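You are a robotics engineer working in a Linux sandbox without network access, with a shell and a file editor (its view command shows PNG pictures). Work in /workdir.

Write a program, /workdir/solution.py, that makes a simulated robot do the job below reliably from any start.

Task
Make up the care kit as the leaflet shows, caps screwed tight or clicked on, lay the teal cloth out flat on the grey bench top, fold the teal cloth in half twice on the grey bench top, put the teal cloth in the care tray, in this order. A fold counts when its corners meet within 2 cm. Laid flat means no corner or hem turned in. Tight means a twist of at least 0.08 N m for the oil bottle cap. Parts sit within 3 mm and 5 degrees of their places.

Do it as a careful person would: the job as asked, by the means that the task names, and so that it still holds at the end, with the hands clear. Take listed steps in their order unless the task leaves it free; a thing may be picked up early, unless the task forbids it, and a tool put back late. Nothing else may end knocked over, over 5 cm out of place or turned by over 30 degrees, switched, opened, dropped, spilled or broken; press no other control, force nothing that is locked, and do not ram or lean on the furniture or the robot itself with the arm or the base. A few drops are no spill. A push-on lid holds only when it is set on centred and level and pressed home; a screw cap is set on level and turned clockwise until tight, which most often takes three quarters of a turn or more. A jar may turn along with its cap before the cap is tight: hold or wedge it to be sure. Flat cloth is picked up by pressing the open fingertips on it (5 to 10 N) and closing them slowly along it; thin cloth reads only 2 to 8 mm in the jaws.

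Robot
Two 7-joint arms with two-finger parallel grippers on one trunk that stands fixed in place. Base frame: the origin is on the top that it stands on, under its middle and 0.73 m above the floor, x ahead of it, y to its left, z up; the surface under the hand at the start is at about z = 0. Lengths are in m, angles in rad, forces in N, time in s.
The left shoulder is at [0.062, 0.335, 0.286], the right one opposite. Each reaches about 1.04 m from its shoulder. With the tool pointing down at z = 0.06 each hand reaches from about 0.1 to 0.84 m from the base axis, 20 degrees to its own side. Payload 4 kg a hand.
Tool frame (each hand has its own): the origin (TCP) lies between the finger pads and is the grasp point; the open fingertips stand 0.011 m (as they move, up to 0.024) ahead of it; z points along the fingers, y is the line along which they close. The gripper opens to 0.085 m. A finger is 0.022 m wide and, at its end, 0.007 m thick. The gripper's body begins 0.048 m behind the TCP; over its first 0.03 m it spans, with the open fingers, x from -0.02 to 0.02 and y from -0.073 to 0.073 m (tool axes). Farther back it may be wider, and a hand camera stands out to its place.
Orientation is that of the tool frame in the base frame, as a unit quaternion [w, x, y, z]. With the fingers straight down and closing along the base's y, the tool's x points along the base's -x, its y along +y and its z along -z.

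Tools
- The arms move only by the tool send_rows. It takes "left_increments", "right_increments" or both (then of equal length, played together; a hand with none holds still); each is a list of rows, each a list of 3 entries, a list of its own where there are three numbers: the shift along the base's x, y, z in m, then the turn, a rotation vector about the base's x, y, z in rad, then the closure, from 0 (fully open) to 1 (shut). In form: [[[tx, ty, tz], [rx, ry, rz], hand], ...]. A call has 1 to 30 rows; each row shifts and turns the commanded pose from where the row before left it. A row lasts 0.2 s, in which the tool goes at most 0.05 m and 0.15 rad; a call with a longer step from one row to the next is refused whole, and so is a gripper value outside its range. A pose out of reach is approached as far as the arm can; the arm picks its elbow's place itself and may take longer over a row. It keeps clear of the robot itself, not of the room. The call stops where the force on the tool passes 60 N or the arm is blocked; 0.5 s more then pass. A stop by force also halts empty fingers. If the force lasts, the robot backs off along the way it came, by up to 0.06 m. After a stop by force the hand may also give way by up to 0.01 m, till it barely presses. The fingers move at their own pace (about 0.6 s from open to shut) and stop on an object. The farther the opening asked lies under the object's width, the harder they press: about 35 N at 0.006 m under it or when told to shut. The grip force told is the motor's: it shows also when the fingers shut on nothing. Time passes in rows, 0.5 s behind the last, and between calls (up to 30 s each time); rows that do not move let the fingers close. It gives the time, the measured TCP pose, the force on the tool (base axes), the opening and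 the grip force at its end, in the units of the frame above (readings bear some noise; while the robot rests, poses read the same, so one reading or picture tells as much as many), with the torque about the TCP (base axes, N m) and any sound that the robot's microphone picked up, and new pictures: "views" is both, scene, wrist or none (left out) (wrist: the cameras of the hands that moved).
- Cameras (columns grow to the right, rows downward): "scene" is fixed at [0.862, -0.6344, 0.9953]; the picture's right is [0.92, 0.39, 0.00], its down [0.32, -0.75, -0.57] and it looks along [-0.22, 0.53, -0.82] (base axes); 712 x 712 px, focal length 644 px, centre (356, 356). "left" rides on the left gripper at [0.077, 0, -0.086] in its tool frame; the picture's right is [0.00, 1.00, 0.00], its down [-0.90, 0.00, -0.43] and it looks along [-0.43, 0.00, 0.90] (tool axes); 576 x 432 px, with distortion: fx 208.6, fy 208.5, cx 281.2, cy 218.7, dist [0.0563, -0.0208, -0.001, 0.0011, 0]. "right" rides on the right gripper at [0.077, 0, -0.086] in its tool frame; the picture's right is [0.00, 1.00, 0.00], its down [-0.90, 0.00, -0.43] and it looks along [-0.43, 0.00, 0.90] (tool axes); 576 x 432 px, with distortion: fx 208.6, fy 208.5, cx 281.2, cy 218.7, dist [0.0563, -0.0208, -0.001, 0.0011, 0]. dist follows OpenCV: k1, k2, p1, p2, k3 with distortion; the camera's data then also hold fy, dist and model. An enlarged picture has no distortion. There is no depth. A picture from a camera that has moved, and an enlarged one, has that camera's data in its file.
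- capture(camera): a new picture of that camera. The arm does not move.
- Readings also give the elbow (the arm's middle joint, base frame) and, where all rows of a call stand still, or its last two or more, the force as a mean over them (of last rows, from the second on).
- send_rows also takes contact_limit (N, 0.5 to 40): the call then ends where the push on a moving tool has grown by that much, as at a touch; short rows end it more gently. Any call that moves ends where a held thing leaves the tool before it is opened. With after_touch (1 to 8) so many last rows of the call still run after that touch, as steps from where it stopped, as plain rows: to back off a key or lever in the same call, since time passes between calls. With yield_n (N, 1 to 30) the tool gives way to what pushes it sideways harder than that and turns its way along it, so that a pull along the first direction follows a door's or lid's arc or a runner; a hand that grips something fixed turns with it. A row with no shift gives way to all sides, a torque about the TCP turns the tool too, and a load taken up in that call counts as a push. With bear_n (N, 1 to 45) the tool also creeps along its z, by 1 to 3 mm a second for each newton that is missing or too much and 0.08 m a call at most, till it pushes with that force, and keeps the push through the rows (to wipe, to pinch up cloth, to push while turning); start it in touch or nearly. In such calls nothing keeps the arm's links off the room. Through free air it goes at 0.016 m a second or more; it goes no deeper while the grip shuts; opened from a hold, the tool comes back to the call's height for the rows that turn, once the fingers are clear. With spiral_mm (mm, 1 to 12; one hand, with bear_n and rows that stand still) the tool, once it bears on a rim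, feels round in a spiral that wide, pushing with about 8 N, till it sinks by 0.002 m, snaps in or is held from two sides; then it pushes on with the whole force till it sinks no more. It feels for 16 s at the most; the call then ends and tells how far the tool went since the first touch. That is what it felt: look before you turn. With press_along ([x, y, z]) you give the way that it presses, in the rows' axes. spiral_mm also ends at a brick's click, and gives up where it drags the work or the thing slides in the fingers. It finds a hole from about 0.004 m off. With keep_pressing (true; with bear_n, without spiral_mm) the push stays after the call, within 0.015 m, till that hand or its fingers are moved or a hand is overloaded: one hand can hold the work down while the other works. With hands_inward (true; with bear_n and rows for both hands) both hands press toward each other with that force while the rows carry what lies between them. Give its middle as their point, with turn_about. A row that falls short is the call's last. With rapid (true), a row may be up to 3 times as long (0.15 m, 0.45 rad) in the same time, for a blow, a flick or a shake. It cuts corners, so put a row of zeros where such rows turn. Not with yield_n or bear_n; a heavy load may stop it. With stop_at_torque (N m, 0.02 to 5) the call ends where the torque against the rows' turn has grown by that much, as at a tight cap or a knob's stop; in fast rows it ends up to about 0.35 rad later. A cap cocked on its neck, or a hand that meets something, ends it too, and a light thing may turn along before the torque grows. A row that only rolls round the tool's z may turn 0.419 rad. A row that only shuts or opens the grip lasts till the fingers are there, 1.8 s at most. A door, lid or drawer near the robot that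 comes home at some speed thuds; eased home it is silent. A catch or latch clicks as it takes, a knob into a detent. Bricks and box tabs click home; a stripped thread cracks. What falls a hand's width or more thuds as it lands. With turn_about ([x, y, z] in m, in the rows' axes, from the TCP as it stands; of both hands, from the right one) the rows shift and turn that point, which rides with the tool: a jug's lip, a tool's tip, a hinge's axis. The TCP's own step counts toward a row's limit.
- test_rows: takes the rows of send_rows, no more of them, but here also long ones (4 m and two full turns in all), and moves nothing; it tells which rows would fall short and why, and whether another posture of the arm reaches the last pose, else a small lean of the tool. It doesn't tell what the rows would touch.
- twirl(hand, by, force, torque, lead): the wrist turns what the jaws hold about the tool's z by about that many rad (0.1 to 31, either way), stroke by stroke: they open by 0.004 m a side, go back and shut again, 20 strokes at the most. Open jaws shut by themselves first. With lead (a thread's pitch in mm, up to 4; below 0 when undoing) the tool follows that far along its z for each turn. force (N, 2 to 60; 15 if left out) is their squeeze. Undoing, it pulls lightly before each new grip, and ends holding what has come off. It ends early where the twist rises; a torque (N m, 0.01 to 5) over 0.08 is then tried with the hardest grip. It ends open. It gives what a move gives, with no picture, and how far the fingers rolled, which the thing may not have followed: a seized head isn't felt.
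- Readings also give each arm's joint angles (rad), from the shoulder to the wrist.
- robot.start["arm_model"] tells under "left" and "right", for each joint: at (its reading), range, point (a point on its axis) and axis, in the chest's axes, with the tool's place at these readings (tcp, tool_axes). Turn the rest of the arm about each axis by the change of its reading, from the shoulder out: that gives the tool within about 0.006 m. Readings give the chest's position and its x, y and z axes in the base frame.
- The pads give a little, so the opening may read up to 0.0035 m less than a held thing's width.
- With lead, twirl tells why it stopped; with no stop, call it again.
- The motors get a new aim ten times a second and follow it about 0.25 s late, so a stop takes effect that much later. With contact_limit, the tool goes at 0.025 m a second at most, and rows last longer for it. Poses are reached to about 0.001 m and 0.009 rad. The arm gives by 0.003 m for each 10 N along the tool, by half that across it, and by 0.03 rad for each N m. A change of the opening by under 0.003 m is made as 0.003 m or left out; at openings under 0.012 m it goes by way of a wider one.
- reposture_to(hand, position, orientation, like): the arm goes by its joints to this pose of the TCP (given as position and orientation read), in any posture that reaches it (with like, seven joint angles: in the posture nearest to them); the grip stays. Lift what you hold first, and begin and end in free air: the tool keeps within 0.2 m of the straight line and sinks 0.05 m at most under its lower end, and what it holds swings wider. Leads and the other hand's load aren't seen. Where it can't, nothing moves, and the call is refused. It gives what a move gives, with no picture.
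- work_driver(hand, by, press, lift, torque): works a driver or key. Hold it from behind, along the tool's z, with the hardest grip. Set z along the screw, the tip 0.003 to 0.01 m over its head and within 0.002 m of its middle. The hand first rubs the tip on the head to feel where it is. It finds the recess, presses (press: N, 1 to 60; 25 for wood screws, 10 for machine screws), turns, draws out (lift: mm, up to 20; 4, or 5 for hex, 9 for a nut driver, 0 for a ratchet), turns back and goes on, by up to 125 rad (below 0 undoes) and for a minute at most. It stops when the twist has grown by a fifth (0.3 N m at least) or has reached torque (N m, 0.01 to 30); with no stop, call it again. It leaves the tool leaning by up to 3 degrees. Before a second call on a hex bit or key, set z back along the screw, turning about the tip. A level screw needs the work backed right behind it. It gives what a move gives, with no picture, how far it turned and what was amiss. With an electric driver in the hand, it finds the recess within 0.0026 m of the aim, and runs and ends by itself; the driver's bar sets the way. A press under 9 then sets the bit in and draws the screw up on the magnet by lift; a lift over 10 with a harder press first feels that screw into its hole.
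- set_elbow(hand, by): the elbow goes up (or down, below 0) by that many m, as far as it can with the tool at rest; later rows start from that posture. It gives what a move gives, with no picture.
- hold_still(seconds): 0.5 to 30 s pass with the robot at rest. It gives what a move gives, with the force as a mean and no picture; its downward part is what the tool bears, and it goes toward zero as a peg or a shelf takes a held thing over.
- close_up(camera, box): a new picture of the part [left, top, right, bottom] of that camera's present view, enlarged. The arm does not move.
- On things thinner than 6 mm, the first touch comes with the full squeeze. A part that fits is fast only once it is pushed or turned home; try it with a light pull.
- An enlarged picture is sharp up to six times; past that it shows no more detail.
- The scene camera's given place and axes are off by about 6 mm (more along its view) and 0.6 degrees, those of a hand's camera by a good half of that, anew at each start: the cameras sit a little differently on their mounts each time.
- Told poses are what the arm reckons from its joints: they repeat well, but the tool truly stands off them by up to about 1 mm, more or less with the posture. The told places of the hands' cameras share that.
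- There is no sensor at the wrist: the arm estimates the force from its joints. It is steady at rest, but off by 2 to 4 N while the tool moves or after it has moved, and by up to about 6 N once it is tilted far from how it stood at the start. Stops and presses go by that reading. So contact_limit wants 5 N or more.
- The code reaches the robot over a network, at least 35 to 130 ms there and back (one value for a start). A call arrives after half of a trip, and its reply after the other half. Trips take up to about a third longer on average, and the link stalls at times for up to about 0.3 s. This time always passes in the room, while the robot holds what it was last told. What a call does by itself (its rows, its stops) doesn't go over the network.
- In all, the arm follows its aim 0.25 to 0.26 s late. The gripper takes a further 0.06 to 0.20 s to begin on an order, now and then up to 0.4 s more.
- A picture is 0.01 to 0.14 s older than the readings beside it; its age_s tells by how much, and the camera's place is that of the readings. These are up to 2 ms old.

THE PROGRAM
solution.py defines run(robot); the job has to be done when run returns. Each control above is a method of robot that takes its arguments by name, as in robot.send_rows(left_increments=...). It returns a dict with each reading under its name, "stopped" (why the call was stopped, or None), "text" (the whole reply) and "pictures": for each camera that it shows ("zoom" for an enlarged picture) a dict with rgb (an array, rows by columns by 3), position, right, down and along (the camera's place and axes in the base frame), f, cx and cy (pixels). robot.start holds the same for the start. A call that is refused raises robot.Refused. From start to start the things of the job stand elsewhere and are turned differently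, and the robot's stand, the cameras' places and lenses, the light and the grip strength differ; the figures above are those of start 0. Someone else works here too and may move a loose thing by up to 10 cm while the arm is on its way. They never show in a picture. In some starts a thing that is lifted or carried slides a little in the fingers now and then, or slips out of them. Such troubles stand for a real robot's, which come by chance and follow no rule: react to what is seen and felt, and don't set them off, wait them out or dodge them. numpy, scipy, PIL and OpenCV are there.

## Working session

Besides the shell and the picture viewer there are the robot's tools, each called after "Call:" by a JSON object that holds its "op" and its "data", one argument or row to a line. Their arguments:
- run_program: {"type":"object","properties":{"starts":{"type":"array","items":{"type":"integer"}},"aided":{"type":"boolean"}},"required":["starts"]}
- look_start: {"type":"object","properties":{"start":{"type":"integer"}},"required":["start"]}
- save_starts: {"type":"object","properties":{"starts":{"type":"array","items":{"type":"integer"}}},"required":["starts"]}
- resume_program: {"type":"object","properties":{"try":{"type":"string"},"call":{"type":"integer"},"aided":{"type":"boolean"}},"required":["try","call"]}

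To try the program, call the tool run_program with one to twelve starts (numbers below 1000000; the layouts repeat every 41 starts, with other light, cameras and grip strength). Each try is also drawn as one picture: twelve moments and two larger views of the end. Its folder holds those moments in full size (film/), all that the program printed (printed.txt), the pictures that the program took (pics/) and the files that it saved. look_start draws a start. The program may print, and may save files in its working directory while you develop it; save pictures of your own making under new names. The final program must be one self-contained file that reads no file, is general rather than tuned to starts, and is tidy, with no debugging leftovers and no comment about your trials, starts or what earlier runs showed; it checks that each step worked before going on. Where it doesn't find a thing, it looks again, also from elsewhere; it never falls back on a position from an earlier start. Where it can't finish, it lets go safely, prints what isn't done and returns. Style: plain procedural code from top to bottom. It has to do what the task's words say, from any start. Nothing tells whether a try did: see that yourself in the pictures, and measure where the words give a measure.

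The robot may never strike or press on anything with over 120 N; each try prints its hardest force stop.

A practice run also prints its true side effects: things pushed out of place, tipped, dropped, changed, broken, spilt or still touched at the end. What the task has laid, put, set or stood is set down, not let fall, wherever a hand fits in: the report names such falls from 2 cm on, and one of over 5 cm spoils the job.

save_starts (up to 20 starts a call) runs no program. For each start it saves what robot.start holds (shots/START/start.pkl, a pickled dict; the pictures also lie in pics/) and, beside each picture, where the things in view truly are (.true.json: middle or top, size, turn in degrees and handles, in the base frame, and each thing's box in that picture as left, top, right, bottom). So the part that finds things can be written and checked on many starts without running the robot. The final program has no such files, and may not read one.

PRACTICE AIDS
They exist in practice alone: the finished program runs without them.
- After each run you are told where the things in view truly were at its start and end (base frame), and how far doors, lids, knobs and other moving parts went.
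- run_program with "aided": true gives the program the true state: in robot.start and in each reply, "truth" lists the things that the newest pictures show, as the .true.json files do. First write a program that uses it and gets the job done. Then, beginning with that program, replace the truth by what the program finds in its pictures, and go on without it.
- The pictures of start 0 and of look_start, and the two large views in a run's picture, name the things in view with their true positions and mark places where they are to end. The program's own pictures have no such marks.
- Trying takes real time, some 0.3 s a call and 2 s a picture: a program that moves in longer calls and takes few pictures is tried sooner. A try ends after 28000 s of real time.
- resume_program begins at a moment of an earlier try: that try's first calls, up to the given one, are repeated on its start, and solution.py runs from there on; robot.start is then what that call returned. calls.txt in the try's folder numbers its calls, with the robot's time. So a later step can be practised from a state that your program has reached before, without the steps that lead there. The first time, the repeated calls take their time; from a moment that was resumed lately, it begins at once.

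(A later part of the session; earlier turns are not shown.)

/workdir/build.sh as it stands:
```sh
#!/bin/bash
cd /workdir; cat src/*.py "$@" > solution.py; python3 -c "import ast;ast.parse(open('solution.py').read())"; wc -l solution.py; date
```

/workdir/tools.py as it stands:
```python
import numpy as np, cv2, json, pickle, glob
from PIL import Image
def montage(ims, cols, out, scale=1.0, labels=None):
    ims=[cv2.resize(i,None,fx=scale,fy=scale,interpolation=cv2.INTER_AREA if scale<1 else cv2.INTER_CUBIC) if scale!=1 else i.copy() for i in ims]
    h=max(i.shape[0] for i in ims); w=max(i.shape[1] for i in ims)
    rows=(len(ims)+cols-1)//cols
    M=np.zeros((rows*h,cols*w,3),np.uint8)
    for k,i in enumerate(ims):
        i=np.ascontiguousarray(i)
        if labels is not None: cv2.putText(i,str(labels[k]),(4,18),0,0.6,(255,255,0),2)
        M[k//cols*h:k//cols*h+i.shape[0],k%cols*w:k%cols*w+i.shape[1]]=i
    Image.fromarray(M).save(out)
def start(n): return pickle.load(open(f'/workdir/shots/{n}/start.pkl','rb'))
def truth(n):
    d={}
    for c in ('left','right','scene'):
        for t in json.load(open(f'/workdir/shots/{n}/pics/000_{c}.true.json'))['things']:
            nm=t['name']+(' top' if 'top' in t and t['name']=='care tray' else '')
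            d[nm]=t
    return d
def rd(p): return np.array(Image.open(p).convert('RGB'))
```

```bash
cd /workdir; python3 -c "
from tools import *
montage([rd(f'runs/005_start{s}/'+n+'.png') for s in (1,4,8,16) for n in ['a2','b2','e2']],3,'tmp/m.png',1)
montage([rd(f'runs/005_start{s}/'+n+'.png') for s in (1,8) for n in ['a','c2','d2']],3,'tmp/m2.png',1)"
```

```text
(no output)
```

View /workdir/tmp/m.png

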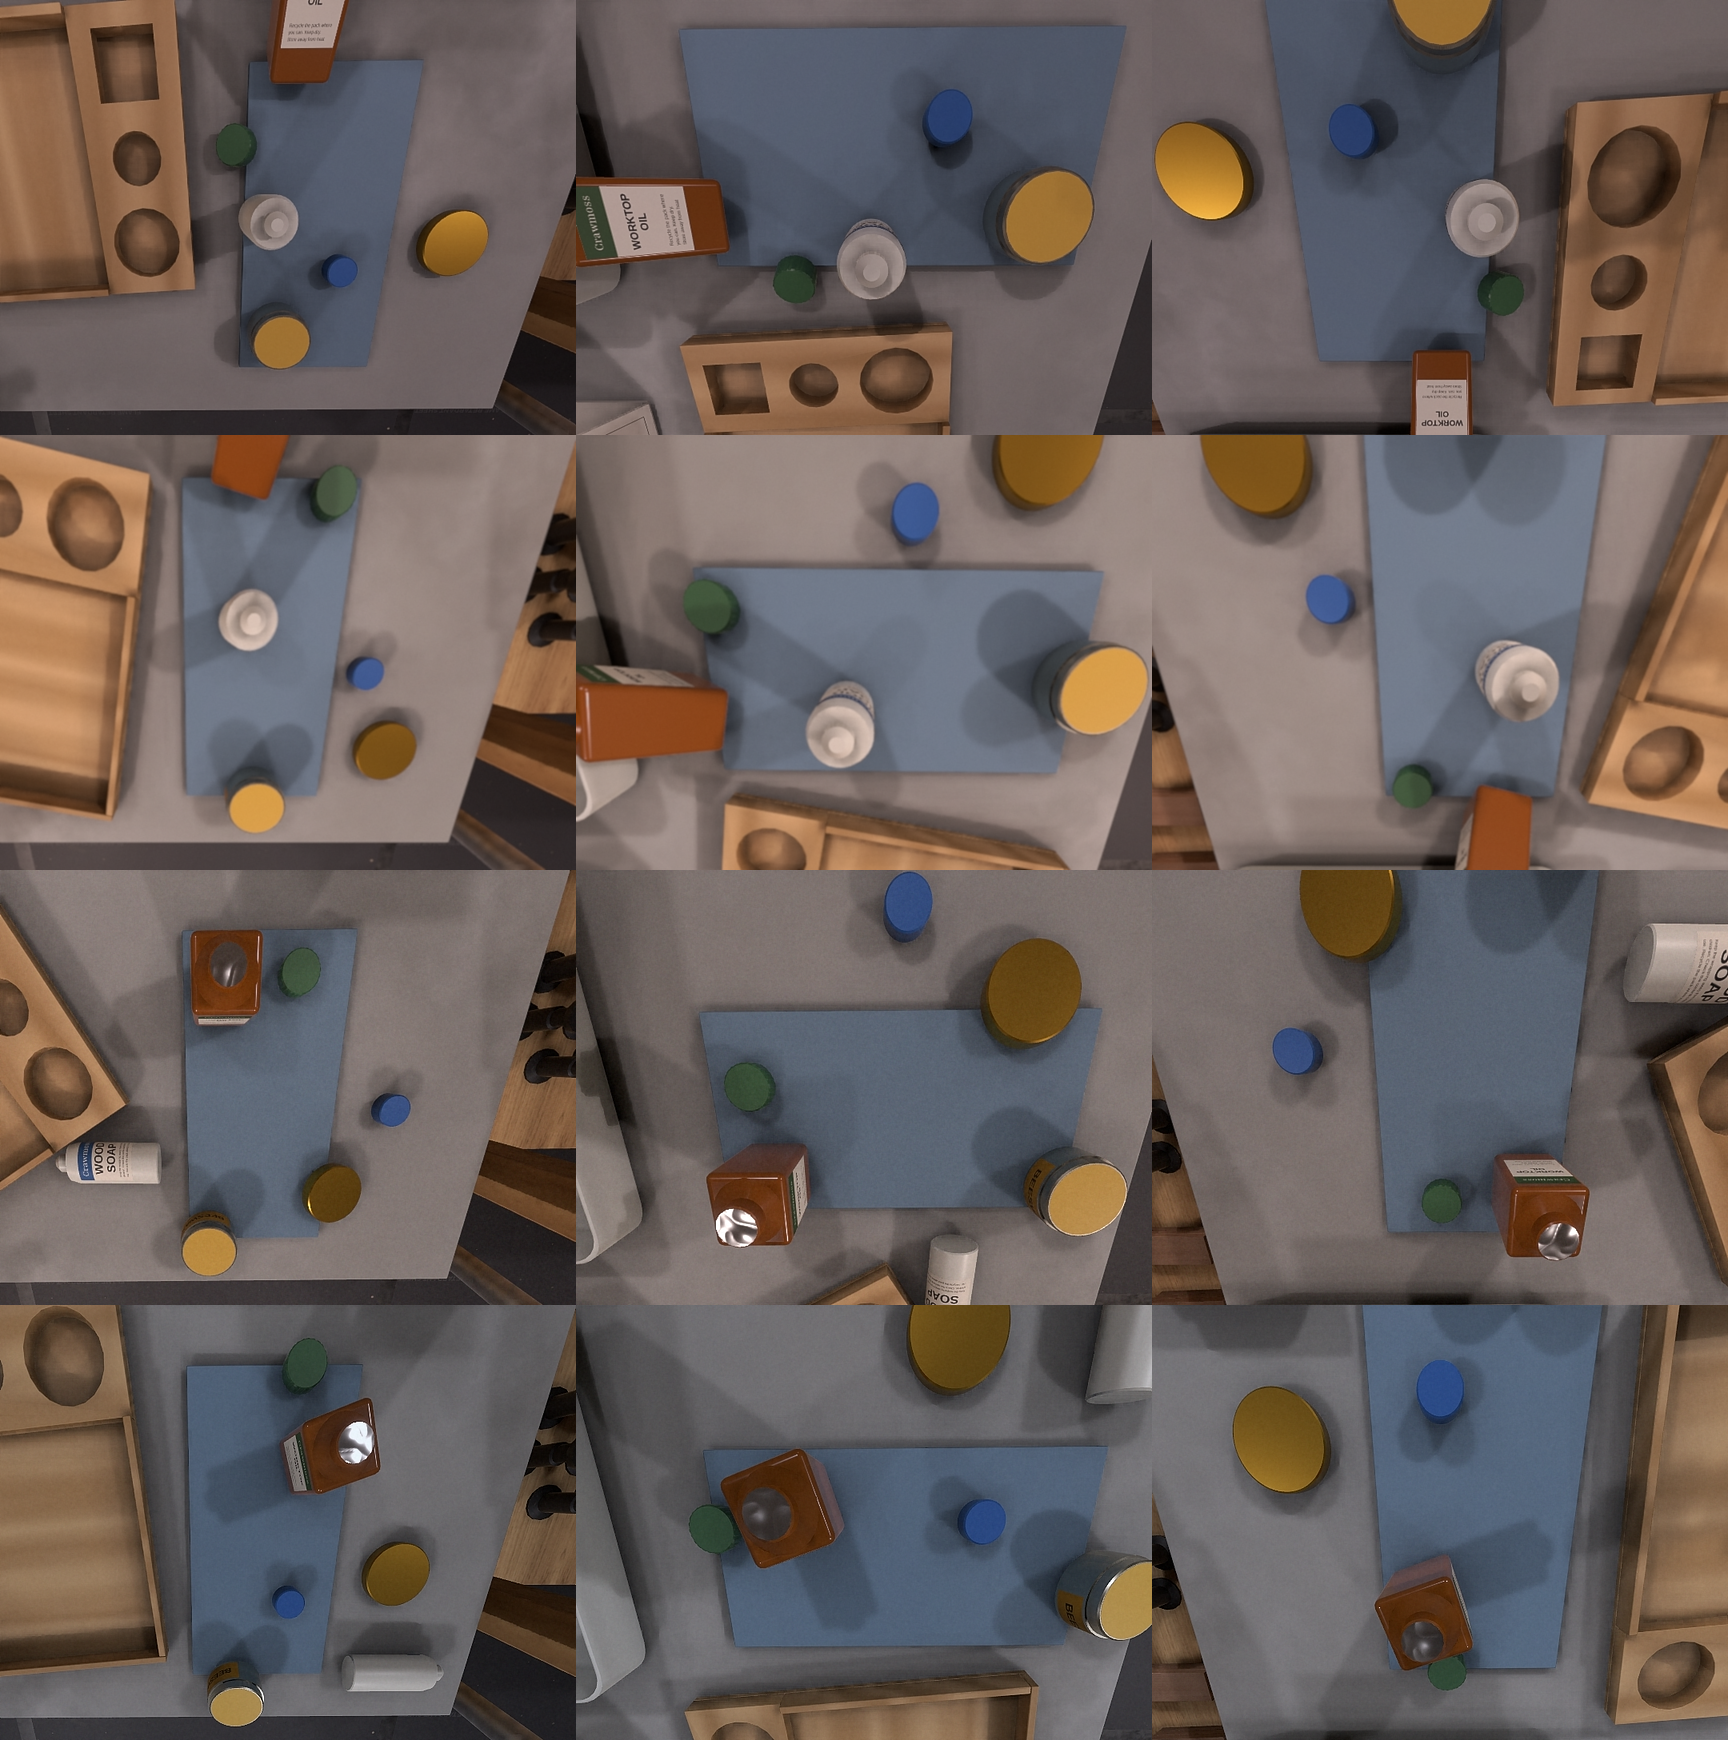

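View /workdir/tmp/m2.png

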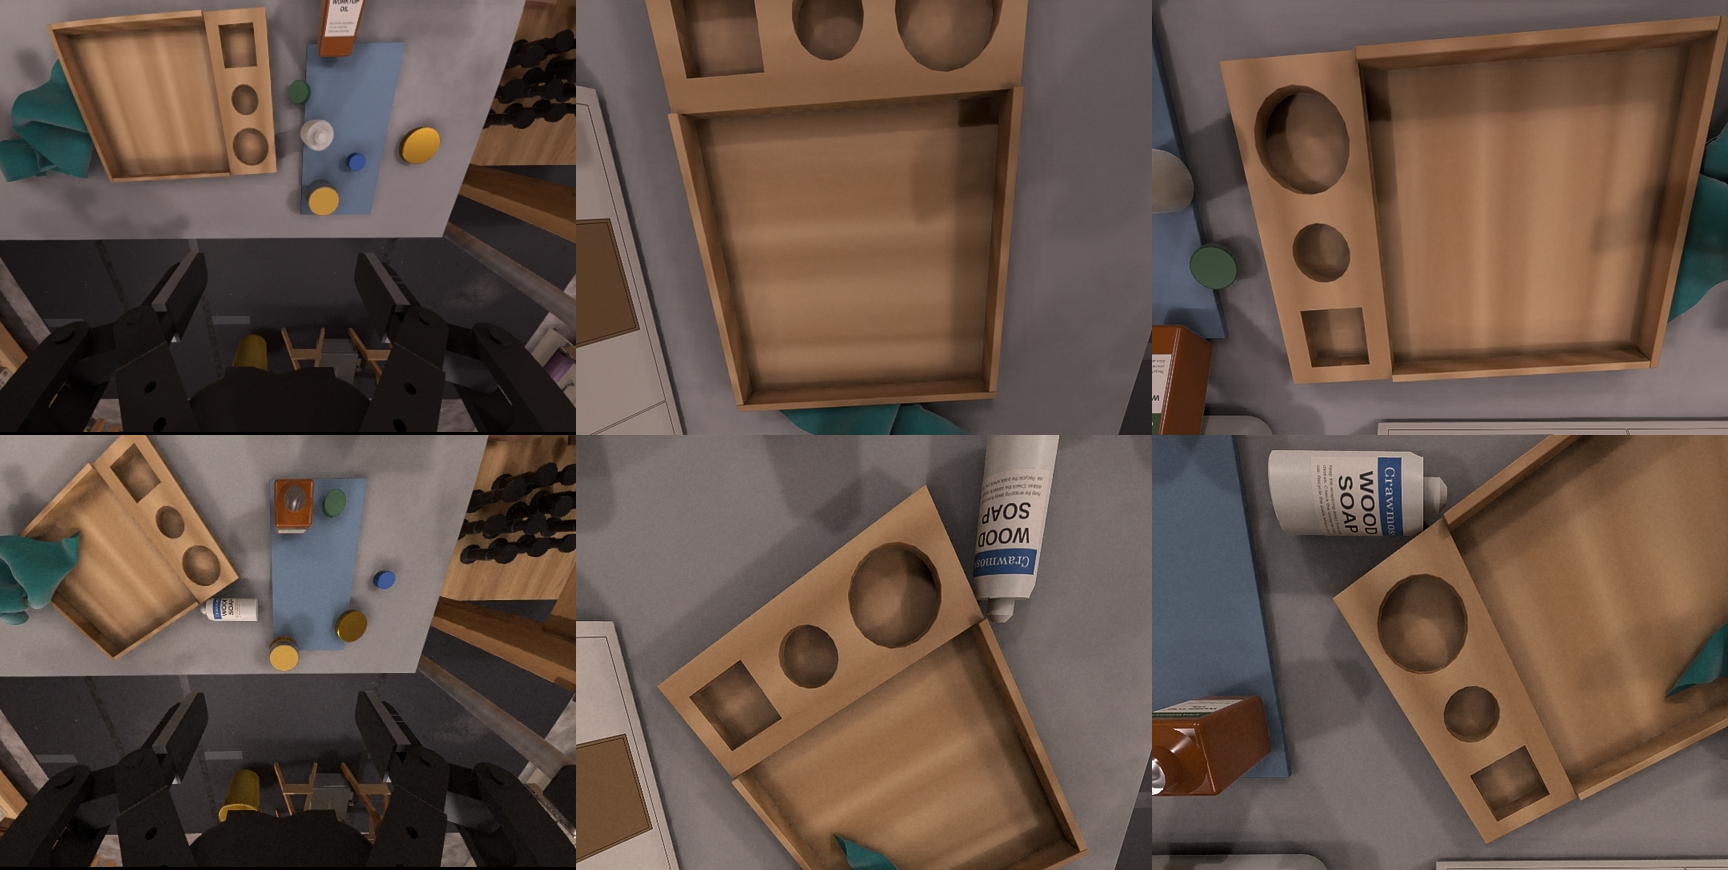

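```bash
cd /workdir
cat > src/a_core.py <<'EOF'
import numpy as np
import cv2
from scipy import ndimage
from scipy.optimize import least_squares
from scipy.spatial.transform import Rotation

HANDS = ("left", "right")
EX, EY, EZ = np.eye(3)
OPEN = 0.085
S = {}


class Failed(Exception):
    """A step could not be done."""


# ---------------------------------------------------------------- geometry

def vec(*a):
    return np.array(a, float)


def norm(v):
    return float(np.linalg.norm(v))


def unit(v):
    return np.asarray(v, float) / max(norm(v), 1e-12)


def rot(v):
    return cv2.Rodrigues(np.array(v, float))[0]


def rotvec(R):
    return Rotation.from_matrix(R).as_rotvec()


def wrap(a):
    return (a + np.pi) % (2 * np.pi) - np.pi


def heading(a):
    return vec(np.cos(a), np.sin(a), 0)


def bearing(v):
    return float(np.arctan2(v[1], v[0]))


def at(p, z):
    return vec(p[0], p[1], z)


def frame(z, y):
    """Axes (as columns) with the given z and with y as near to the given one as can be."""
    z = unit(z)
    x = unit(np.cross(y, z))
    return np.column_stack([x, np.cross(z, x), z])


def down(yaw, lean=0.0):
    """Tool pointing down, its camera looking along the heading yaw; lean swings the fingers that way."""
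    return frame(-EZ * np.cos(lean) + heading(yaw) * np.sin(lean), heading(yaw + np.pi / 2))


def yaw_of(R):
    return bearing(R[:, 1]) - np.pi / 2


# ---------------------------------------------------------------- motion

def note(reply):
    """Keeps the readings of a reply."""
    for h in HANDS:
        if h + "_position" in reply:
            w, x, y, z = reply[h + "_orientation"]
            S[h].update(p=vec(*reply[h + "_position"]), R=Rotation.from_quat([x, y, z, w]).as_matrix(),
                        gap=reply[h + "_finger_gap"], force=vec(*reply[h + "_contact_force"]),
                        q=vec(*reply[h + "_joint angles"]))
    return reply


def resync(h):
    """Takes the measured pose as the commanded one."""
    S[h].update(aim=S[h]["p"].copy(), aim_R=S[h]["R"].copy())


def begin(robot):
    S.update(robot=robot, left={}, right={}, scene={})
    note(robot.start)
    for h in HANDS:
        S[h]["grip"] = closure(S[h]["gap"])
        resync(h)


def closure(gap):
    return float(np.clip(1 - gap / OPEN, 0, 1))


def reach_of_tips(gap):
    """How far the fingertips stand ahead of the TCP."""
    return 0.024 - 0.013 * (gap / OPEN) ** 2.6


def turn_between(h, p0, R0, roll, p1, R1):
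    """Splits a turn into a swing of the tool's z and a roll round it that the last wrist joint allows."""
    axis = np.cross(R0[:, 2], R1[:, 2])
    swing = unit(axis) * np.arctan2(norm(axis), R0[:, 2] @ R1[:, 2])
    twist = float(rotvec((rot(swing) @ R0).T @ R1)[2])
    model = S["robot"].start["arm_model"][h]
    foot = vec(*model["point"][0])
    swept = wrap(bearing(p1 - 0.31 * R1[:, 2] - foot) - bearing(p0 - 0.31 * R0[:, 2] - foot))
    sense = np.sign(vec(*model["axis"][6]) @ vec(*model["tool_axes"][2]))
    ends = [(roll + sense * (t + swept), t) for t in (twist, twist - 2 * np.pi, twist + 2 * np.pi)]
    end, twist = min(ends, key=lambda e: 20 * max(0, abs(e[0]) - 3.0) + abs(e[1]))
    return swing, twist, end


def rows_for(legs):
    """Rows for legs such as {"left": (position, axes, gap), "speed": m a second}; None keeps what is."""
    hands = [h for h in HANDS if any(h in leg for leg in legs)]
    state = {h: [S[h]["aim"], S[h]["aim_R"], S[h]["grip"], S[h]["q"][6]] for h in hands}
    poses = {h: [] for h in hands}
    for leg in legs:
        parts, n = {}, leg.get("rows", 1)
        for h in hands:
            p0, R0, g0, roll = state[h]
            p1, R1, gap = (tuple(leg.get(h, ())) + (None,) * 3)[:3]
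            p1, R1 = (p0 if p1 is None else vec(*p1)), (R0 if R1 is None else R1)
            g1 = g0 if gap is None else closure(gap)
            swing, twist, roll = turn_between(h, p0, R0, roll, p1, R1)
            n = max(n, norm(p1 - p0) / (0.2 * leg.get("speed", 0.24)), np.hypot(norm(swing), twist) / 0.147)
            parts[h], state[h] = (p0, p1, R0, swing, twist, g0, g1), [p1, R1, g1, roll]
        n = int(np.ceil(n - 1e-6))
        for h, (p0, p1, R0, swing, twist, g0, g1) in parts.items():
            for t in np.arange(1, n + 1) / n:
                g = g0 + t * (g1 - g0) if leg.get("ease") else g1
                poses[h].append((p0 + t * (p1 - p0), rot(t * swing) @ R0 @ rot(EZ * t * twist), g))
    return poses


def move(*legs, **options):
    """Plays the legs one after the other; gives the last reply."""
    poses = rows_for(legs)
    count = len(next(iter(poses.values())))
    for first in range(0, count, 30):
        rows = {}
        for h, path in poses.items():
            rows[h + "_increments"] = []
            for p, R, g in path[first:first + 30]:
                step = [(p - S[h]["aim"]).tolist(), rotvec(R @ S[h]["aim_R"].T).tolist(), float(np.clip(g, 0, 1))]
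                rows[h + "_increments"].append(step)
                S[h].update(aim=p, aim_R=R, grip=g)
        reply = note(S["robot"].send_rows(**rows, **options))
        off = {h: norm(S[h]["p"] - S[h]["aim"]) > 0.008 or norm(rotvec(S[h]["R"] @ S[h]["aim_R"].T)) > 0.06
               for h in poses}
        trace("move", reply, poses, off)
        for h in poses:
            if reply["stopped"] or off[h] or "bear_n" in options:
                resync(h)
        reply["short"] = any(off.values())
        if reply["stopped"] or (reply["short"] and "bear_n" not in options):
            break
    return reply


def go(h, p=None, R=None, gap=None, speed=0.24, **options):
    return move({h: (p, R, gap), "speed": speed}, **options)


# ---------------------------------------------------------------- pictures

def view_of(camera, pic):
    """A picture with its camera's place, corrected by what is known of the mount."""
    v = dict(rgb=pic["rgb"], camera=camera, f=pic["f"], fy=pic.get("fy", pic["f"]), cx=pic["cx"], cy=pic["cy"],
             dist=pic.get("dist"), told_p=vec(*pic["position"]),
             told_R=Rotation.from_matrix(np.column_stack([pic["right"], pic["down"], pic["along"]])).as_matrix())
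    if camera in HANDS:
        v.update(tcp=S[camera]["p"].copy(), tool=S[camera]["R"].copy(), gap=S[camera]["gap"])
    return mounted(v, S[camera].get("mount", np.zeros(6)))


def mounted(v, mount):
    return dict(v, p=v["told_p"] + v["told_R"] @ mount[:3], R=v["told_R"] @ rot(mount[3:]))


def project(v, points):
    q = (np.asarray(points, float) - v["p"]) @ v["R"]
    z = np.maximum(q[..., 2], 1e-3)
    x, y = q[..., 0] / z, q[..., 1] / z
    if v["dist"] is not None:
        k1, k2, p1, p2, _ = v["dist"]
        r2 = np.minimum(x * x + y * y, 3.0)
        s = 1 + k1 * r2 + k2 * r2 * r2
        x, y = x * s + 2 * p1 * x * y + p2 * (r2 + 2 * x * x), y * s + p1 * (r2 + 2 * y * y) + 2 * p2 * x * y
    return np.stack([v["f"] * x + v["cx"] - 0.5, v["fy"] * y + v["cy"] - 0.5], -1)


def ray(v, pixel):
    return unit(v["R"] @ vec((pixel[0] + 0.5 - v["cx"]) / v["f"], (pixel[1] + 0.5 - v["cy"]) / v["fy"], 1))


def camera_now(camera):
    """The camera's whole view as it stands now, without a picture."""
    first = S["robot"].start
    v = view_of(camera, first["pictures"][camera])
    if camera in HANDS:
        w, x, y, z = first[camera + "_orientation"]
        turn = S[camera]["R"] @ Rotation.from_quat([x, y, z, w]).as_matrix().T
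        v["told_p"] = S[camera]["p"] + turn @ (v["told_p"] - vec(*first[camera + "_position"]))
        v["told_R"] = turn @ v["told_R"]
    return mounted(v, np.zeros(6))


def snap(camera, centre, radius, height=None):
    """An enlarged picture of a ball round centre, or of a drum of that half height."""
    v = camera_now(camera)
    if height is None:
        across = frame(centre - v["p"], v["R"][:, 1])
        rim = [centre + radius * across @ heading(a) for a in np.arange(12) * np.pi / 6]
    else:
        rim = [centre + radius * heading(a) + EZ * z for a in np.arange(12) * np.pi / 6 for z in (-height, height)]
    uv = project(v, rim)
    size = vec(v["rgb"].shape[1], v["rgb"].shape[0])
    low, high = np.clip(uv.min(0), 0, size), np.clip(uv.max(0), 0, size)
    half = np.minimum(np.maximum((high - low) / 2, size / 12), size / 2)
    middle = np.clip((low + high) / 2, half, size - half)
    box = [int(round(b)) for b in (*(middle - half), *(middle + half))]
    reply = note(S["robot"].close_up(camera=camera, box=box))
    v = view_of(camera, reply["pictures"]["zoom"])
    trace("snap", reply, v)
    return v


def hand_for_eye(h, eye, R):
    """Where the TCP has to be for the hand's camera to be at eye."""
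    return vec(*eye) - R @ vec(0.077, 0, -0.086)


def plan_view(v, centre, half, z=0.0, pitch=0.001, image=None):
    """The picture redrawn on the level z: rows run along x, columns along y. Also gives what was in view."""
    n = int(round(2 * half / pitch))
    steps = (np.arange(n) + 0.5) * pitch - half
    x, y = np.meshgrid(centre[0] + steps, centre[1] + steps, indexing="ij")
    uv = project(v, np.stack([x, y, np.full_like(x, z)], -1)).astype(np.float32)
    image = v["rgb"] if image is None else image
    seen = cv2.remap(np.ones(image.shape[:2], np.uint8), uv[..., 0], uv[..., 1], cv2.INTER_NEAREST) > 0
    return cv2.remap(image, uv[..., 0], uv[..., 1], cv2.INTER_LINEAR), seen
EOF
cat > src/z_dev.py <<'EOF'

# ---- development helpers
import time, pickle, os
from PIL import Image
T0=time.time(); CNT=[0]; TRUTH={}
def fmt(x):
    if isinstance(x,np.ndarray): return str(np.round(x,4).tolist())
    if isinstance(x,(float,np.floating)): return str(round(float(x),4))
    if isinstance(x,(list,tuple)): return '('+' '.join(fmt(y) for y in x)+')'
    if isinstance(x,dict): return '{'+' '.join(str(k)+':'+fmt(y) for k,y in x.items())+'}'
    return str(x)
def log(*a):
    with open('log.txt','a') as f: f.write(' '.join(fmt(x) for x in a)+'\n')
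def keep_truth(reply):
    for t in reply.get('truth') or []:
        TRUTH[t['name']+(' top' if 'top' in t and t['name']=='care tray' else '')]=t
def trace(kind,*a):
    if kind=='move':
        reply,poses,off=a
        keep_truth(reply)
        extra=reply['text'].split('chest axes')[1].split('\n',1)[1:]
        log('  mv t=%.1f w=%d'%(reply['clock'],time.time()-T0),*[(h[0],len(poses[h]),S[h]['p'],'e',np.round(1000*(S[h]['p']-S[h]['aim']),1),'gap',S[h]['gap'],'F',S[h]['force'],'q7',S[h]['q'][6],'OFF' if off[h] else '') for h in poses],*[e[:400] for e in extra])
    elif kind=='snap':
        reply,v=a
        keep_truth(reply)
        CNT[0]+=1; v['id']=CNT[0]
        ok,buf=cv2.imencode('.png',v['rgb'][...,::-1]); open('v%03d.png'%CNT[0],'wb').write(buf.tobytes())
        pickle.dump(dict({k:x for k,x in v.items() if k!='rgb'},truth=dict(TRUTH)),open('v%03d.pkl'%CNT[0],'wb'))
        log('  snap',CNT[0],v['camera'])
    elif kind=='img':
        Image.fromarray(a[1]).save('d%03d_%s.png'%(CNT[0],a[0]))
    else: log(kind,*a)
def start_id():
    import glob
    for f in glob.glob('/workdir/shots/*/start.pkl'):
        pass
EOF
cat > exp/c1.py <<'EOF'
L=0.25
WORK=vec(0.53,-0.11,0)
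def teal(rgb):
    c=cv2.GaussianBlur(rgb,(0,0),0.8).astype(np.float32)+2
    r,g,b=c[...,0],c[...,1],c[...,2]
    return ((g-r)/(g+r)>0.08)&(abs(g-b)/(g+b)<0.13)&(g>14)
def outline(v,centre=WORK,half=0.36):
    m,seen=plan_view(v,centre,half,0.003,image=teal(v['rgb']).astype(np.uint8)*255)
    m=cv2.morphologyEx((m>127).astype(np.uint8),cv2.MORPH_CLOSE,np.ones((5,5),np.uint8))
    cs,_=cv2.findContours(m,cv2.RETR_EXTERNAL,cv2.CHAIN_APPROX_NONE)
    c=max(cs,key=cv2.contourArea)
    P=(c[:,0,::-1]+0.5)*0.001-half+centre[:2]
    img,_=plan_view(v,centre,half,0.003); img=img.copy()
    t=TRUTH.get('teal cloth')
    if t:
        for i,k in enumerate(t['own_corners']):
            q=((vec(*k[:2])-centre[:2]+half)*1000).astype(int)
            cv2.circle(img,(int(q[1]),int(q[0])),4,(255,0,0),1); cv2.putText(img,'%d:%d'%(i,k[2]*1000),(int(q[1])+5,int(q[0])),0,0.45,(255,255,0),1)
        log('TRUTH',t['own_corners'],t['lies_open'],t['top_z'])
    trace('img','plan',img[150:600,60:660])
    return np.column_stack([P,np.zeros(len(P))]),cv2.contourArea(c)*1e-6
def pinch(grips,gap=0.04,force=7):
    """grips: {hand:(point,R)}; hands already near"""
    tip=reach_of_tips(gap)
    move({h:(at(p,0.09),R,gap) for h,(p,R) in grips.items()},{h:(at(p,tip+0.006),) for h,(p,R) in grips.items()})
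    move({**{h:() for h in grips},'rows':3},bear_n=force)
    move({**{h:(None,None,0.0) for h in grips},'rows':5,'ease':True},bear_n=force)
def look(h='right',c=WORK,r=0.27):
    R=down(0)
    go(h,hand_for_eye(h,at(c-vec(0.08,0,0),0.42),R),R,OPEN)
    return outline(snap(h,c,r,0.0))
def tipdir(P,k,r=0.04):
    near=P[np.linalg.norm(P-k,axis=1)<r]
    return unit(k-near.mean(0))
def best_yaw(a,ref):
    a=wrap(a-ref)
    if abs(a)>np.pi/2: a=wrap(a+np.pi)
    return ref+a
def run(robot):
    begin(robot); keep_truth(robot.start)
    move({'left':([0.5,0.35,0.36],),'right':([0.45,-0.05,0.34],)})
    P,A=look(c=vec(0.53,0,0),r=0.2)
    k=at(min(TRUTH['teal cloth']['own_corners'],key=lambda k:k[1]),0)
    d=tipdir(P,k)
    yaw=best_yaw(bearing(d),-np.pi/2)
    pinch({'right':(k-0.012*d,down(yaw))})
    snap('right',S['right']['p'],0.06)
    move({'right':([0.5,-0.05,0.41],)},{'right':([0.5,0.03,0.39],down(-np.pi/2))},{'rows':3})
    snap('scene',vec(0.5,0.03,0.2),0.25)
    R=down(np.pi*-0.5)
    move({'right':([0.5,-0.05,0.27],),'speed':0.2},{'right':([0.5,-0.25,0.09],),'speed':0.2},{'right':([0.5,-0.36,0.03],),'speed':0.2},
         )
    R=down(-np.pi/2)
    go('left',hand_for_eye('left',[0.5,-0.0,0.4],R),R)
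    P,A=outline(snap('left',vec(0.5,-0.15,0),0.22,0))
    a=at(S['right']['p'],0)
    dist=np.linalg.norm(P-a,axis=1)
    far=P[np.argmax(dist)]; ax=unit(far-a); side=np.cross(EZ,ax)
    sc=abs((P-a)@side)-2*np.maximum(0,abs(dist-0.235)-0.02)
    e=P[np.argmax(sc)]
    d=tipdir(P,e); log('E',e,d,norm(e-a))
    yaw=best_yaw(bearing(d),-np.pi/2)
    g=e-0.012*d
    pinch({'left':(g,down(yaw))})
    snap('left',S['left']['p'],0.06)
    span=norm(g-a)
    c=WORK
    def both(x,z,s,R1=None,R2=None): return {'left':([x,c[1]+s/2,z],R1),'right':([x,c[1]-s/2,z],R2)}
    move(both(0.55,0.34,span-0.02),both(0.66,0.34,span,down(-np.pi/2),down(-np.pi/2)),{'rows':3})
    snap('scene',vec(0.66,-0.11,0.2),0.25)
    move(dict(both(0.63,0.24,span),speed=0.2),dict(both(0.48,0.08,span),speed=0.2),dict(both(0.40,0.03,span),speed=0.2))
    move({'left':(None,None,0.05),'right':(None,None,0.05),'rows':3},both(0.39,0.12,span+0.04),{'left':([0.5,0.3,0.36],)})
    look()
EOF
./build.sh exp/c1.py
```

```text
358 solution.py
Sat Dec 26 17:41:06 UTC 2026
```

Call:
{"op": "run_program", "data": {
  "starts": [0,2,7,9,11,14],
  "aided": true
}}

```text
start 0: the program ran to its end; ended at 43 s after 22 calls; force stops 0; side effects: none; picture: runs/006_start0/film.png
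truly, at the start (base frame, m): care tray middle [0.551, 0.288, 0.015], turned 82.0 degrees; beeswax tin middle [0.685, 0.477, 0.028], turned -174.0 degrees; wood soap bottle middle [0.551, 0.453, 0.054], turned 161.0 degrees; worktop oil bottle middle [0.49, 0.464, 0.061], turned 92.0 degrees; oil bottle cap middle [0.442, 0.526, 0.015], turned -42.0 degrees; soap bottle cap middle [0.55, 0.516, 0.018], turned 160.0 degrees; beeswax tin lid middle [0.62, 0.582, 0.012], turned 62.0 degrees; teal cloth middle [0.516, -0.014, 0.019], its own corners [[0.54, -0.124, 0.001], [0.534, -0.014, 0.001], [0.412, 0.083, 0.011], [0.575, -0.045, 0.001]], 24% lying open; grey bench top top [0.34, 0.113, 0.0], turned 90.0 degrees; care tray top [0.586, 0.284, 0.006], turned 82.0 degrees; worktop care leaflet middle [0.26, 0.112, 0.133], turned 90.0 degrees; care goods board middle [0.573, 0.503, 0.004], turned 92.0 degrees; beige shorts middle [0.217, 0.555, 0.037], its own corners (two of the hem, then the upper outer ends) [[0.226, 0.606, 0.005], [0.107, 0.599, 0.005], [0.094, 0.49, 0.009], [0.244, 0.465, 0.007]], the middle of its top edge [0.139, 0.536, 0.005], 19% lying open; laser bracket middle [0.76, 0.723, 0.311], slid to -0.0 (shut 0.0, open 0.16); clothes tub middle [0.205, 0.561, 0.03], turned -180.0 degrees
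truly, at the end (base frame, m): care tray middle [0.551, 0.288, 0.015], turned 82.0 degrees; beeswax tin middle [0.685, 0.477, 0.028], turned -174.0 degrees; wood soap bottle middle [0.551, 0.453, 0.054], turned 161.0 degrees; worktop oil bottle middle [0.49, 0.464, 0.061], turned 92.0 degrees; oil bottle cap middle [0.442, 0.526, 0.015], turned -42.0 degrees; soap bottle cap middle [0.55, 0.516, 0.018], turned 160.0 degrees; beeswax tin lid middle [0.62, 0.582, 0.012], turned 62.0 degrees; teal cloth middle [0.505, -0.177, 0.012], its own corners [[0.448, -0.235, 0.001], [0.469, -0.178, 0.001], [0.569, -0.121, 0.001], [0.585, -0.209, 0.02]], 25% lying open; grey bench top top [0.34, 0.113, 0.0], turned 90.0 degrees; care tray top [0.586, 0.284, 0.006], turned 82.0 degrees; worktop care leaflet middle [0.26, 0.112, 0.133], turned 90.0 degrees; care goods board middle [0.573, 0.503, 0.004], turned 92.0 degrees
truly, parts that move: laser bracket slides from 0 (shut) to 160 (open) mm: -0 at the start, -0 to -0 on the way, -0 at the end

start 2: the program ran to its end; ended at 42 s after 22 calls; force stops 0; side effects: none; picture: runs/006_start2/film.png
truly, at the start (base frame, m): care tray middle [0.533, 0.308, 0.015], turned 91.0 degrees; beeswax tin middle [0.644, 0.468, 0.028], turned 90.0 degrees; wood soap bottle middle [0.56, 0.464, 0.054], turned 90.0 degrees; worktop oil bottle middle [0.492, 0.455, 0.061], turned 135.0 degrees; oil bottle cap middle [0.495, 0.531, 0.017], turned 126.0 degrees; soap bottle cap middle [0.502, 0.611, 0.01], turned 169.0 degrees; beeswax tin lid middle [0.623, 0.58, 0.012], turned 44.0 degrees; teal cloth middle [0.571, 0.004, 0.021], its own corners [[0.606, -0.1, 0.001], [0.588, -0.012, 0.002], [0.482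, 0.105, 0.001], [0.61, -0.014, 0.035]], 19% lying open; grey bench top top [0.34, 0.112, 0.0], turned 90.0 degrees; care tray top [0.568, 0.308, 0.006], turned 91.0 degrees; worktop care leaflet middle [0.26, 0.112, 0.133], turned 90.0 degrees; care goods board middle [0.56, 0.5, 0.004], turned 90.0 degrees; beige shorts middle [0.217, 0.555, 0.037], its own corners (two of the hem, then the upper outer ends) [[0.227, 0.606, 0.005], [0.107, 0.599, 0.005], [0.095, 0.49, 0.009], [0.244, 0.465, 0.007]], the middle of its top edge [0.14, 0.536, 0.005], 19% lying open; laser bracket middle [0.76, 0.723, 0.311], slid to -0.0 (shut 0.0, open 0.16); clothes tub middle [0.205, 0.561, 0.03], turned 180.0 degrees
truly, at the end (base frame, m): care tray middle [0.533, 0.308, 0.015], turned 91.0 degrees; beeswax tin middle [0.644, 0.468, 0.028], turned 90.0 degrees; wood soap bottle middle [0.56, 0.464, 0.054], turned 90.0 degrees; worktop oil bottle middle [0.492, 0.455, 0.061], turned 135.0 degrees; oil bottle cap middle [0.495, 0.531, 0.017], turned 126.0 degrees; soap bottle cap middle [0.502, 0.611, 0.01], turned 169.0 degrees; beeswax tin lid middle [0.623, 0.58, 0.012], turned 44.0 degrees; teal cloth middle [0.45, -0.11, 0.008], its own corners [[0.446, -0.211, 0.001], [0.493, -0.172, 0.001], [0.573, 0.029, 0.002], [0.463, -0.008, 0.006]], 53% lying open; grey bench top top [0.34, 0.112, 0.0], turned 90.0 degrees; care tray top [0.568, 0.308, 0.006], turned 91.0 degrees; worktop care leaflet middle [0.261, 0.112, 0.133], turned 90.0 degrees; care goods board middle [0.56, 0.5, 0.004], turned 90.0 degrees
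truly, parts that move: laser bracket slides from 0 (shut) to 160 (open) mm: -0 at the start, -0 to -0 on the way, -0 at the end

start 7: the program ran to its end; ended at 41 s after 22 calls; force stops 0; side effects: none; picture: runs/006_start7/film.png
truly, at the start (base frame, m): care tray middle [0.522, 0.293, 0.015], turned 90.0 degrees; beeswax tin middle [0.696, 0.457, 0.026], turned -31.0 degrees; wood soap bottle middle [0.56, 0.464, 0.054], turned 90.0 degrees; worktop oil bottle middle [0.476, 0.464, 0.061], turned 90.0 degrees; oil bottle cap middle [0.476, 0.538, 0.017], turned 90.0 degrees; soap bottle cap middle [0.536, 0.602, 0.01], turned 90.0 degrees; beeswax tin lid middle [0.624, 0.617, 0.007], turned 33.0 degrees; teal cloth middle [0.499, 0.015, 0.018], its own corners [[0.541, -0.095, 0.001], [0.521, 0.005, 0.002], [0.387, 0.109, 0.001], [0.567, 0.026, 0.01]], 23% lying open; grey bench top top [0.34, 0.113, 0.0], turned 90.0 degrees; care tray top [0.557, 0.293, 0.006], turned 90.0 degrees; worktop care leaflet middle [0.26, 0.112, 0.133], turned 90.0 degrees; care goods board middle [0.56, 0.5, 0.004], turned 90.0 degrees; laser bracket middle [0.76, 0.723, 0.311], slid to -0.0 (shut 0.0, open 0.16); beige shorts middle [0.217, 0.555, 0.037], its own corners (two of the hem, then the upper outer ends) [[0.226, 0.606, 0.005], [0.107, 0.599, 0.005], [0.094, 0.49, 0.009], [0.244, 0.465, 0.007]], the middle of its top edge [0.139, 0.536, 0.005], 19% lying open; clothes tub middle [0.205, 0.561, 0.03], turned -180.0 degrees; blue quick clamp release tab middle [0.507, 0.941, 0.163], slid to -0.0 (shut 0.0, open 0.004)
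truly, at the end (base frame, m): care tray middle [0.522, 0.293, 0.015], turned 90.0 degrees; beeswax tin middle [0.696, 0.457, 0.026], turned -31.0 degrees; wood soap bottle middle [0.56, 0.464, 0.054], turned 90.0 degrees; worktop oil bottle middle [0.476, 0.464, 0.061], turned 90.0 degrees; oil bottle cap middle [0.476, 0.538, 0.017], turned 90.0 degrees; soap bottle cap middle [0.536, 0.602, 0.01], turned 90.0 degrees; beeswax tin lid middle [0.624, 0.617, 0.007], turned 33.0 degrees; teal cloth middle [0.481, -0.079, 0.006], its own corners [[0.376, -0.255, 0.001], [0.586, -0.161, 0.001], [0.577, 0.051, 0.001], [0.503, -0.018, 0.025]], 64% lying open; grey bench top top [0.34, 0.113, 0.0], turned 90.0 degrees; care tray top [0.557, 0.293, 0.006], turned 90.0 degrees; worktop care leaflet middle [0.26, 0.112, 0.133], turned 90.0 degrees; care goods board middle [0.56, 0.5, 0.004], turned 90.0 degrees
truly, parts that move: laser bracket slides from 0 (shut) to 160 (open) mm: -0 at the start, -0 to -0 on the way, -0 at the end; blue quick clamp release tab slides from 0 (shut) to 4 (open) mm: -0 at the start, -0 to -0 on the way, -0 at the end

start 9: the program ran to its end; ended at 51 s after 22 calls; force stops 0; side effects: none; picture: runs/006_start9/film.png
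truly, at the start (base frame, m): care tray middle [0.555, 0.289, 0.015], turned 91.0 degrees; beeswax tin middle [0.591, 0.459, 0.028], turned 144.0 degrees; wood soap bottle middle [0.654, 0.535, 0.054], turned -179.0 degrees; worktop oil bottle middle [0.4, 0.446, 0.055], turned 111.0 degrees; oil bottle cap middle [0.515, 0.481, 0.017], turned -146.0 degrees; soap bottle cap middle [0.56, 0.538, 0.018], turned 90.0 degrees; beeswax tin lid middle [0.575, 0.616, 0.007], turned -131.0 degrees; teal cloth middle [0.511, 0.011, 0.019], its own corners [[0.533, -0.102, 0.001], [0.51, 0.001, 0.001], [0.423, 0.113, 0.001], [0.561, -0.009, 0.024]], 21% lying open; grey bench top top [0.34, 0.113, 0.0], turned 90.0 degrees; care tray top [0.59, 0.29, 0.006], turned 91.0 degrees; worktop care leaflet middle [0.26, 0.112, 0.133], turned 90.0 degrees; beige shorts middle [0.217, 0.555, 0.037], its own corners (two of the hem, then the upper outer ends) [[0.226, 0.606, 0.005], [0.106, 0.599, 0.005], [0.093, 0.49, 0.009], [0.243, 0.465, 0.007]], the middle of its top edge [0.138, 0.537, 0.005], 19% lying open; care goods board middle [0.56, 0.5, 0.004], turned 90.0 degrees; clothes tub middle [0.204, 0.561, 0.03], turned 180.0 degrees; laser bracket middle [0.76, 0.723, 0.311], slid to -0.0 (shut 0.0, open 0.16)
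truly, at the end (base frame, m): care tray middle [0.555, 0.289, 0.015], turned 91.0 degrees; beeswax tin middle [0.591, 0.459, 0.028], turned 144.0 degrees; wood soap bottle middle [0.654, 0.535, 0.054], turned -179.0 degrees; worktop oil bottle middle [0.4, 0.446, 0.055], turned 111.0 degrees; oil bottle cap middle [0.515, 0.481, 0.017], turned -146.0 degrees; soap bottle cap middle [0.56, 0.538, 0.018], turned 90.0 degrees; beeswax tin lid middle [0.575, 0.616, 0.007], turned -131.0 degrees; teal cloth middle [0.454, -0.07, 0.007], its own corners [[0.381, -0.255, 0.003], [0.599, -0.123, 0.006], [0.428, 0.095, 0.001], [0.471, -0.002, 0.02]], 55% lying open; grey bench top top [0.34, 0.113, 0.0], turned 90.0 degrees; care tray top [0.59, 0.29, 0.006], turned 91.0 degrees; worktop care leaflet middle [0.26, 0.112, 0.133], turned 90.0 degrees; care goods board middle [0.56, 0.5, 0.004], turned 90.0 degrees
truly, parts that move: laser bracket slides from 0 (shut) to 160 (open) mm: -0 at the start, -0 to -0 on the way, -0 at the end

start 11: the program ran to its end; ended at 46 s after 22 calls; force stops 0; side effects: none; picture: runs/006_start11/film.png
truly, at the start (base frame, m): care tray middle [0.52, 0.302, 0.015], turned 89.0 degrees; beeswax tin middle [0.644, 0.468, 0.028], turned 90.0 degrees; wood soap bottle middle [0.527, 0.443, 0.054], turned 24.0 degrees; worktop oil bottle middle [0.466, 0.451, 0.061], turned -93.0 degrees; oil bottle cap middle [0.454, 0.559, 0.017], turned 8.0 degrees; soap bottle cap middle [0.549, 0.511, 0.018], turned 104.0 degrees; beeswax tin lid middle [0.527, 0.619, 0.007], turned -61.0 degrees; teal cloth middle [0.523, -0.009, 0.018], its own corners [[0.571, -0.115, 0.001], [0.532, -0.025, 0.003], [0.434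, 0.071, 0.001], [0.485, -0.03, 0.001]], 22% lying open; grey bench top top [0.34, 0.112, 0.0], turned 90.0 degrees; care tray top [0.555, 0.301, 0.006], turned 89.0 degrees; worktop care leaflet middle [0.26, 0.112, 0.133], turned 90.0 degrees; care goods board middle [0.56, 0.5, 0.004], turned 90.0 degrees; beige shorts middle [0.217, 0.555, 0.037], its own corners (two of the hem, then the upper outer ends) [[0.227, 0.606, 0.005], [0.107, 0.599, 0.005], [0.095, 0.49, 0.009], [0.244, 0.465, 0.007]], the middle of its top edge [0.14, 0.536, 0.005], 19% lying open; laser bracket middle [0.76, 0.723, 0.311], slid to -0.0 (shut 0.0, open 0.16); clothes tub middle [0.205, 0.561, 0.03], turned 180.0 degrees; blue quick clamp middle [0.495, 0.934, 0.163], turned 90.0 degrees
truly, at the end (base frame, m): care tray middle [0.52, 0.302, 0.015], turned 89.0 degrees; beeswax tin middle [0.644, 0.468, 0.028], turned 90.0 degrees; wood soap bottle middle [0.527, 0.443, 0.054], turned 24.0 degrees; worktop oil bottle middle [0.466, 0.451, 0.061], turned -93.0 degrees; oil bottle cap middle [0.454, 0.559, 0.017], turned 8.0 degrees; soap bottle cap middle [0.549, 0.511, 0.018], turned 104.0 degrees; beeswax tin lid middle [0.527, 0.619, 0.007], turned -61.0 degrees; teal cloth middle [0.505, -0.194, 0.012], its own corners [[0.359, -0.221, 0.016], [0.507, -0.176, 0.006], [0.625, -0.188, 0.001], [0.605, -0.19, 0.013]], 31% lying open; grey bench top top [0.34, 0.112, 0.0], turned 90.0 degrees; care tray top [0.555, 0.301, 0.006], turned 89.0 degrees; worktop care leaflet middle [0.26, 0.112, 0.133], turned 90.0 degrees; care goods board middle [0.56, 0.5, 0.004], turned 90.0 degrees
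truly, parts that move: laser bracket slides from 0 (shut) to 160 (open) mm: -0 at the start, -0 to -0 on the way, -0 at the end; spares carton front bottom flap turns from 90 (shut) to 0 (open) degrees: 0 at the start, 0 to 0 on the way, 0 at the end

start 14: the program ran to its end; ended at 54 s after 22 calls; force stops 0; side effects: none; picture: runs/006_start14/film.png
truly, at the start (base frame, m): care tray middle [0.543, 0.292, 0.015], turned 92.0 degrees; beeswax tin middle [0.683, 0.454, 0.028], turned -80.0 degrees; wood soap bottle middle [0.56, 0.464, 0.054], turned 90.0 degrees; worktop oil bottle middle [0.476, 0.464, 0.061], turned 90.0 degrees; oil bottle cap middle [0.483, 0.576, 0.013], turned 5.0 degrees; soap bottle cap middle [0.612, 0.542, 0.018], turned -115.0 degrees; beeswax tin lid middle [0.62, 0.62, 0.007], turned -136.0 degrees; teal cloth middle [0.583, 0.059, 0.02], its own corners [[0.635, -0.045, 0.002], [0.607, 0.063, 0.004], [0.471, 0.118, 0.001], [0.634, 0.059, 0.049]], 19% lying open; grey bench top top [0.34, 0.113, 0.0], turned 90.0 degrees; care tray top [0.578, 0.293, 0.006], turned 92.0 degrees; worktop care leaflet middle [0.26, 0.112, 0.133], turned 90.0 degrees; care goods board middle [0.56, 0.5, 0.004], turned 90.0 degrees; beige shorts middle [0.217, 0.555, 0.037], its own corners (two of the hem, then the upper outer ends) [[0.226, 0.606, 0.005], [0.107, 0.599, 0.005], [0.094, 0.49, 0.009], [0.244, 0.465, 0.007]], the middle of its top edge [0.139, 0.536, 0.005], 19% lying open; clothes tub middle [0.205, 0.561, 0.03], turned -180.0 degrees; laser bracket middle [0.76, 0.723, 0.311], slid to -0.0 (shut 0.0, open 0.16)
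truly, at the end (base frame, m): care tray middle [0.543, 0.292, 0.015], turned 92.0 degrees; beeswax tin middle [0.683, 0.454, 0.028], turned -80.0 degrees; wood soap bottle middle [0.56, 0.464, 0.054], turned 90.0 degrees; worktop oil bottle middle [0.476, 0.464, 0.061], turned 90.0 degrees; oil bottle cap middle [0.483, 0.576, 0.013], turned 5.0 degrees; soap bottle cap middle [0.612, 0.542, 0.018], turned -115.0 degrees; beeswax tin lid middle [0.62, 0.62, 0.007], turned -136.0 degrees; teal cloth middle [0.504, -0.116, 0.008], its own corners [[0.382, -0.242, 0.001], [0.637, -0.233, 0.001], [0.566, 0.041, 0.001], [0.436, 0.009, 0.003]], 65% lying open; grey bench top top [0.34, 0.113, 0.0], turned 90.0 degrees; care tray top [0.578, 0.293, 0.006], turned 92.0 degrees; worktop care leaflet middle [0.26, 0.112, 0.133], turned 90.0 degrees; care goods board middle [0.56, 0.5, 0.004], turned 90.0 degrees
truly, parts that move: laser bracket slides from 0 (shut) to 160 (open) mm: -0 at the start, -0 to -0 on the way, -0 at the end
```

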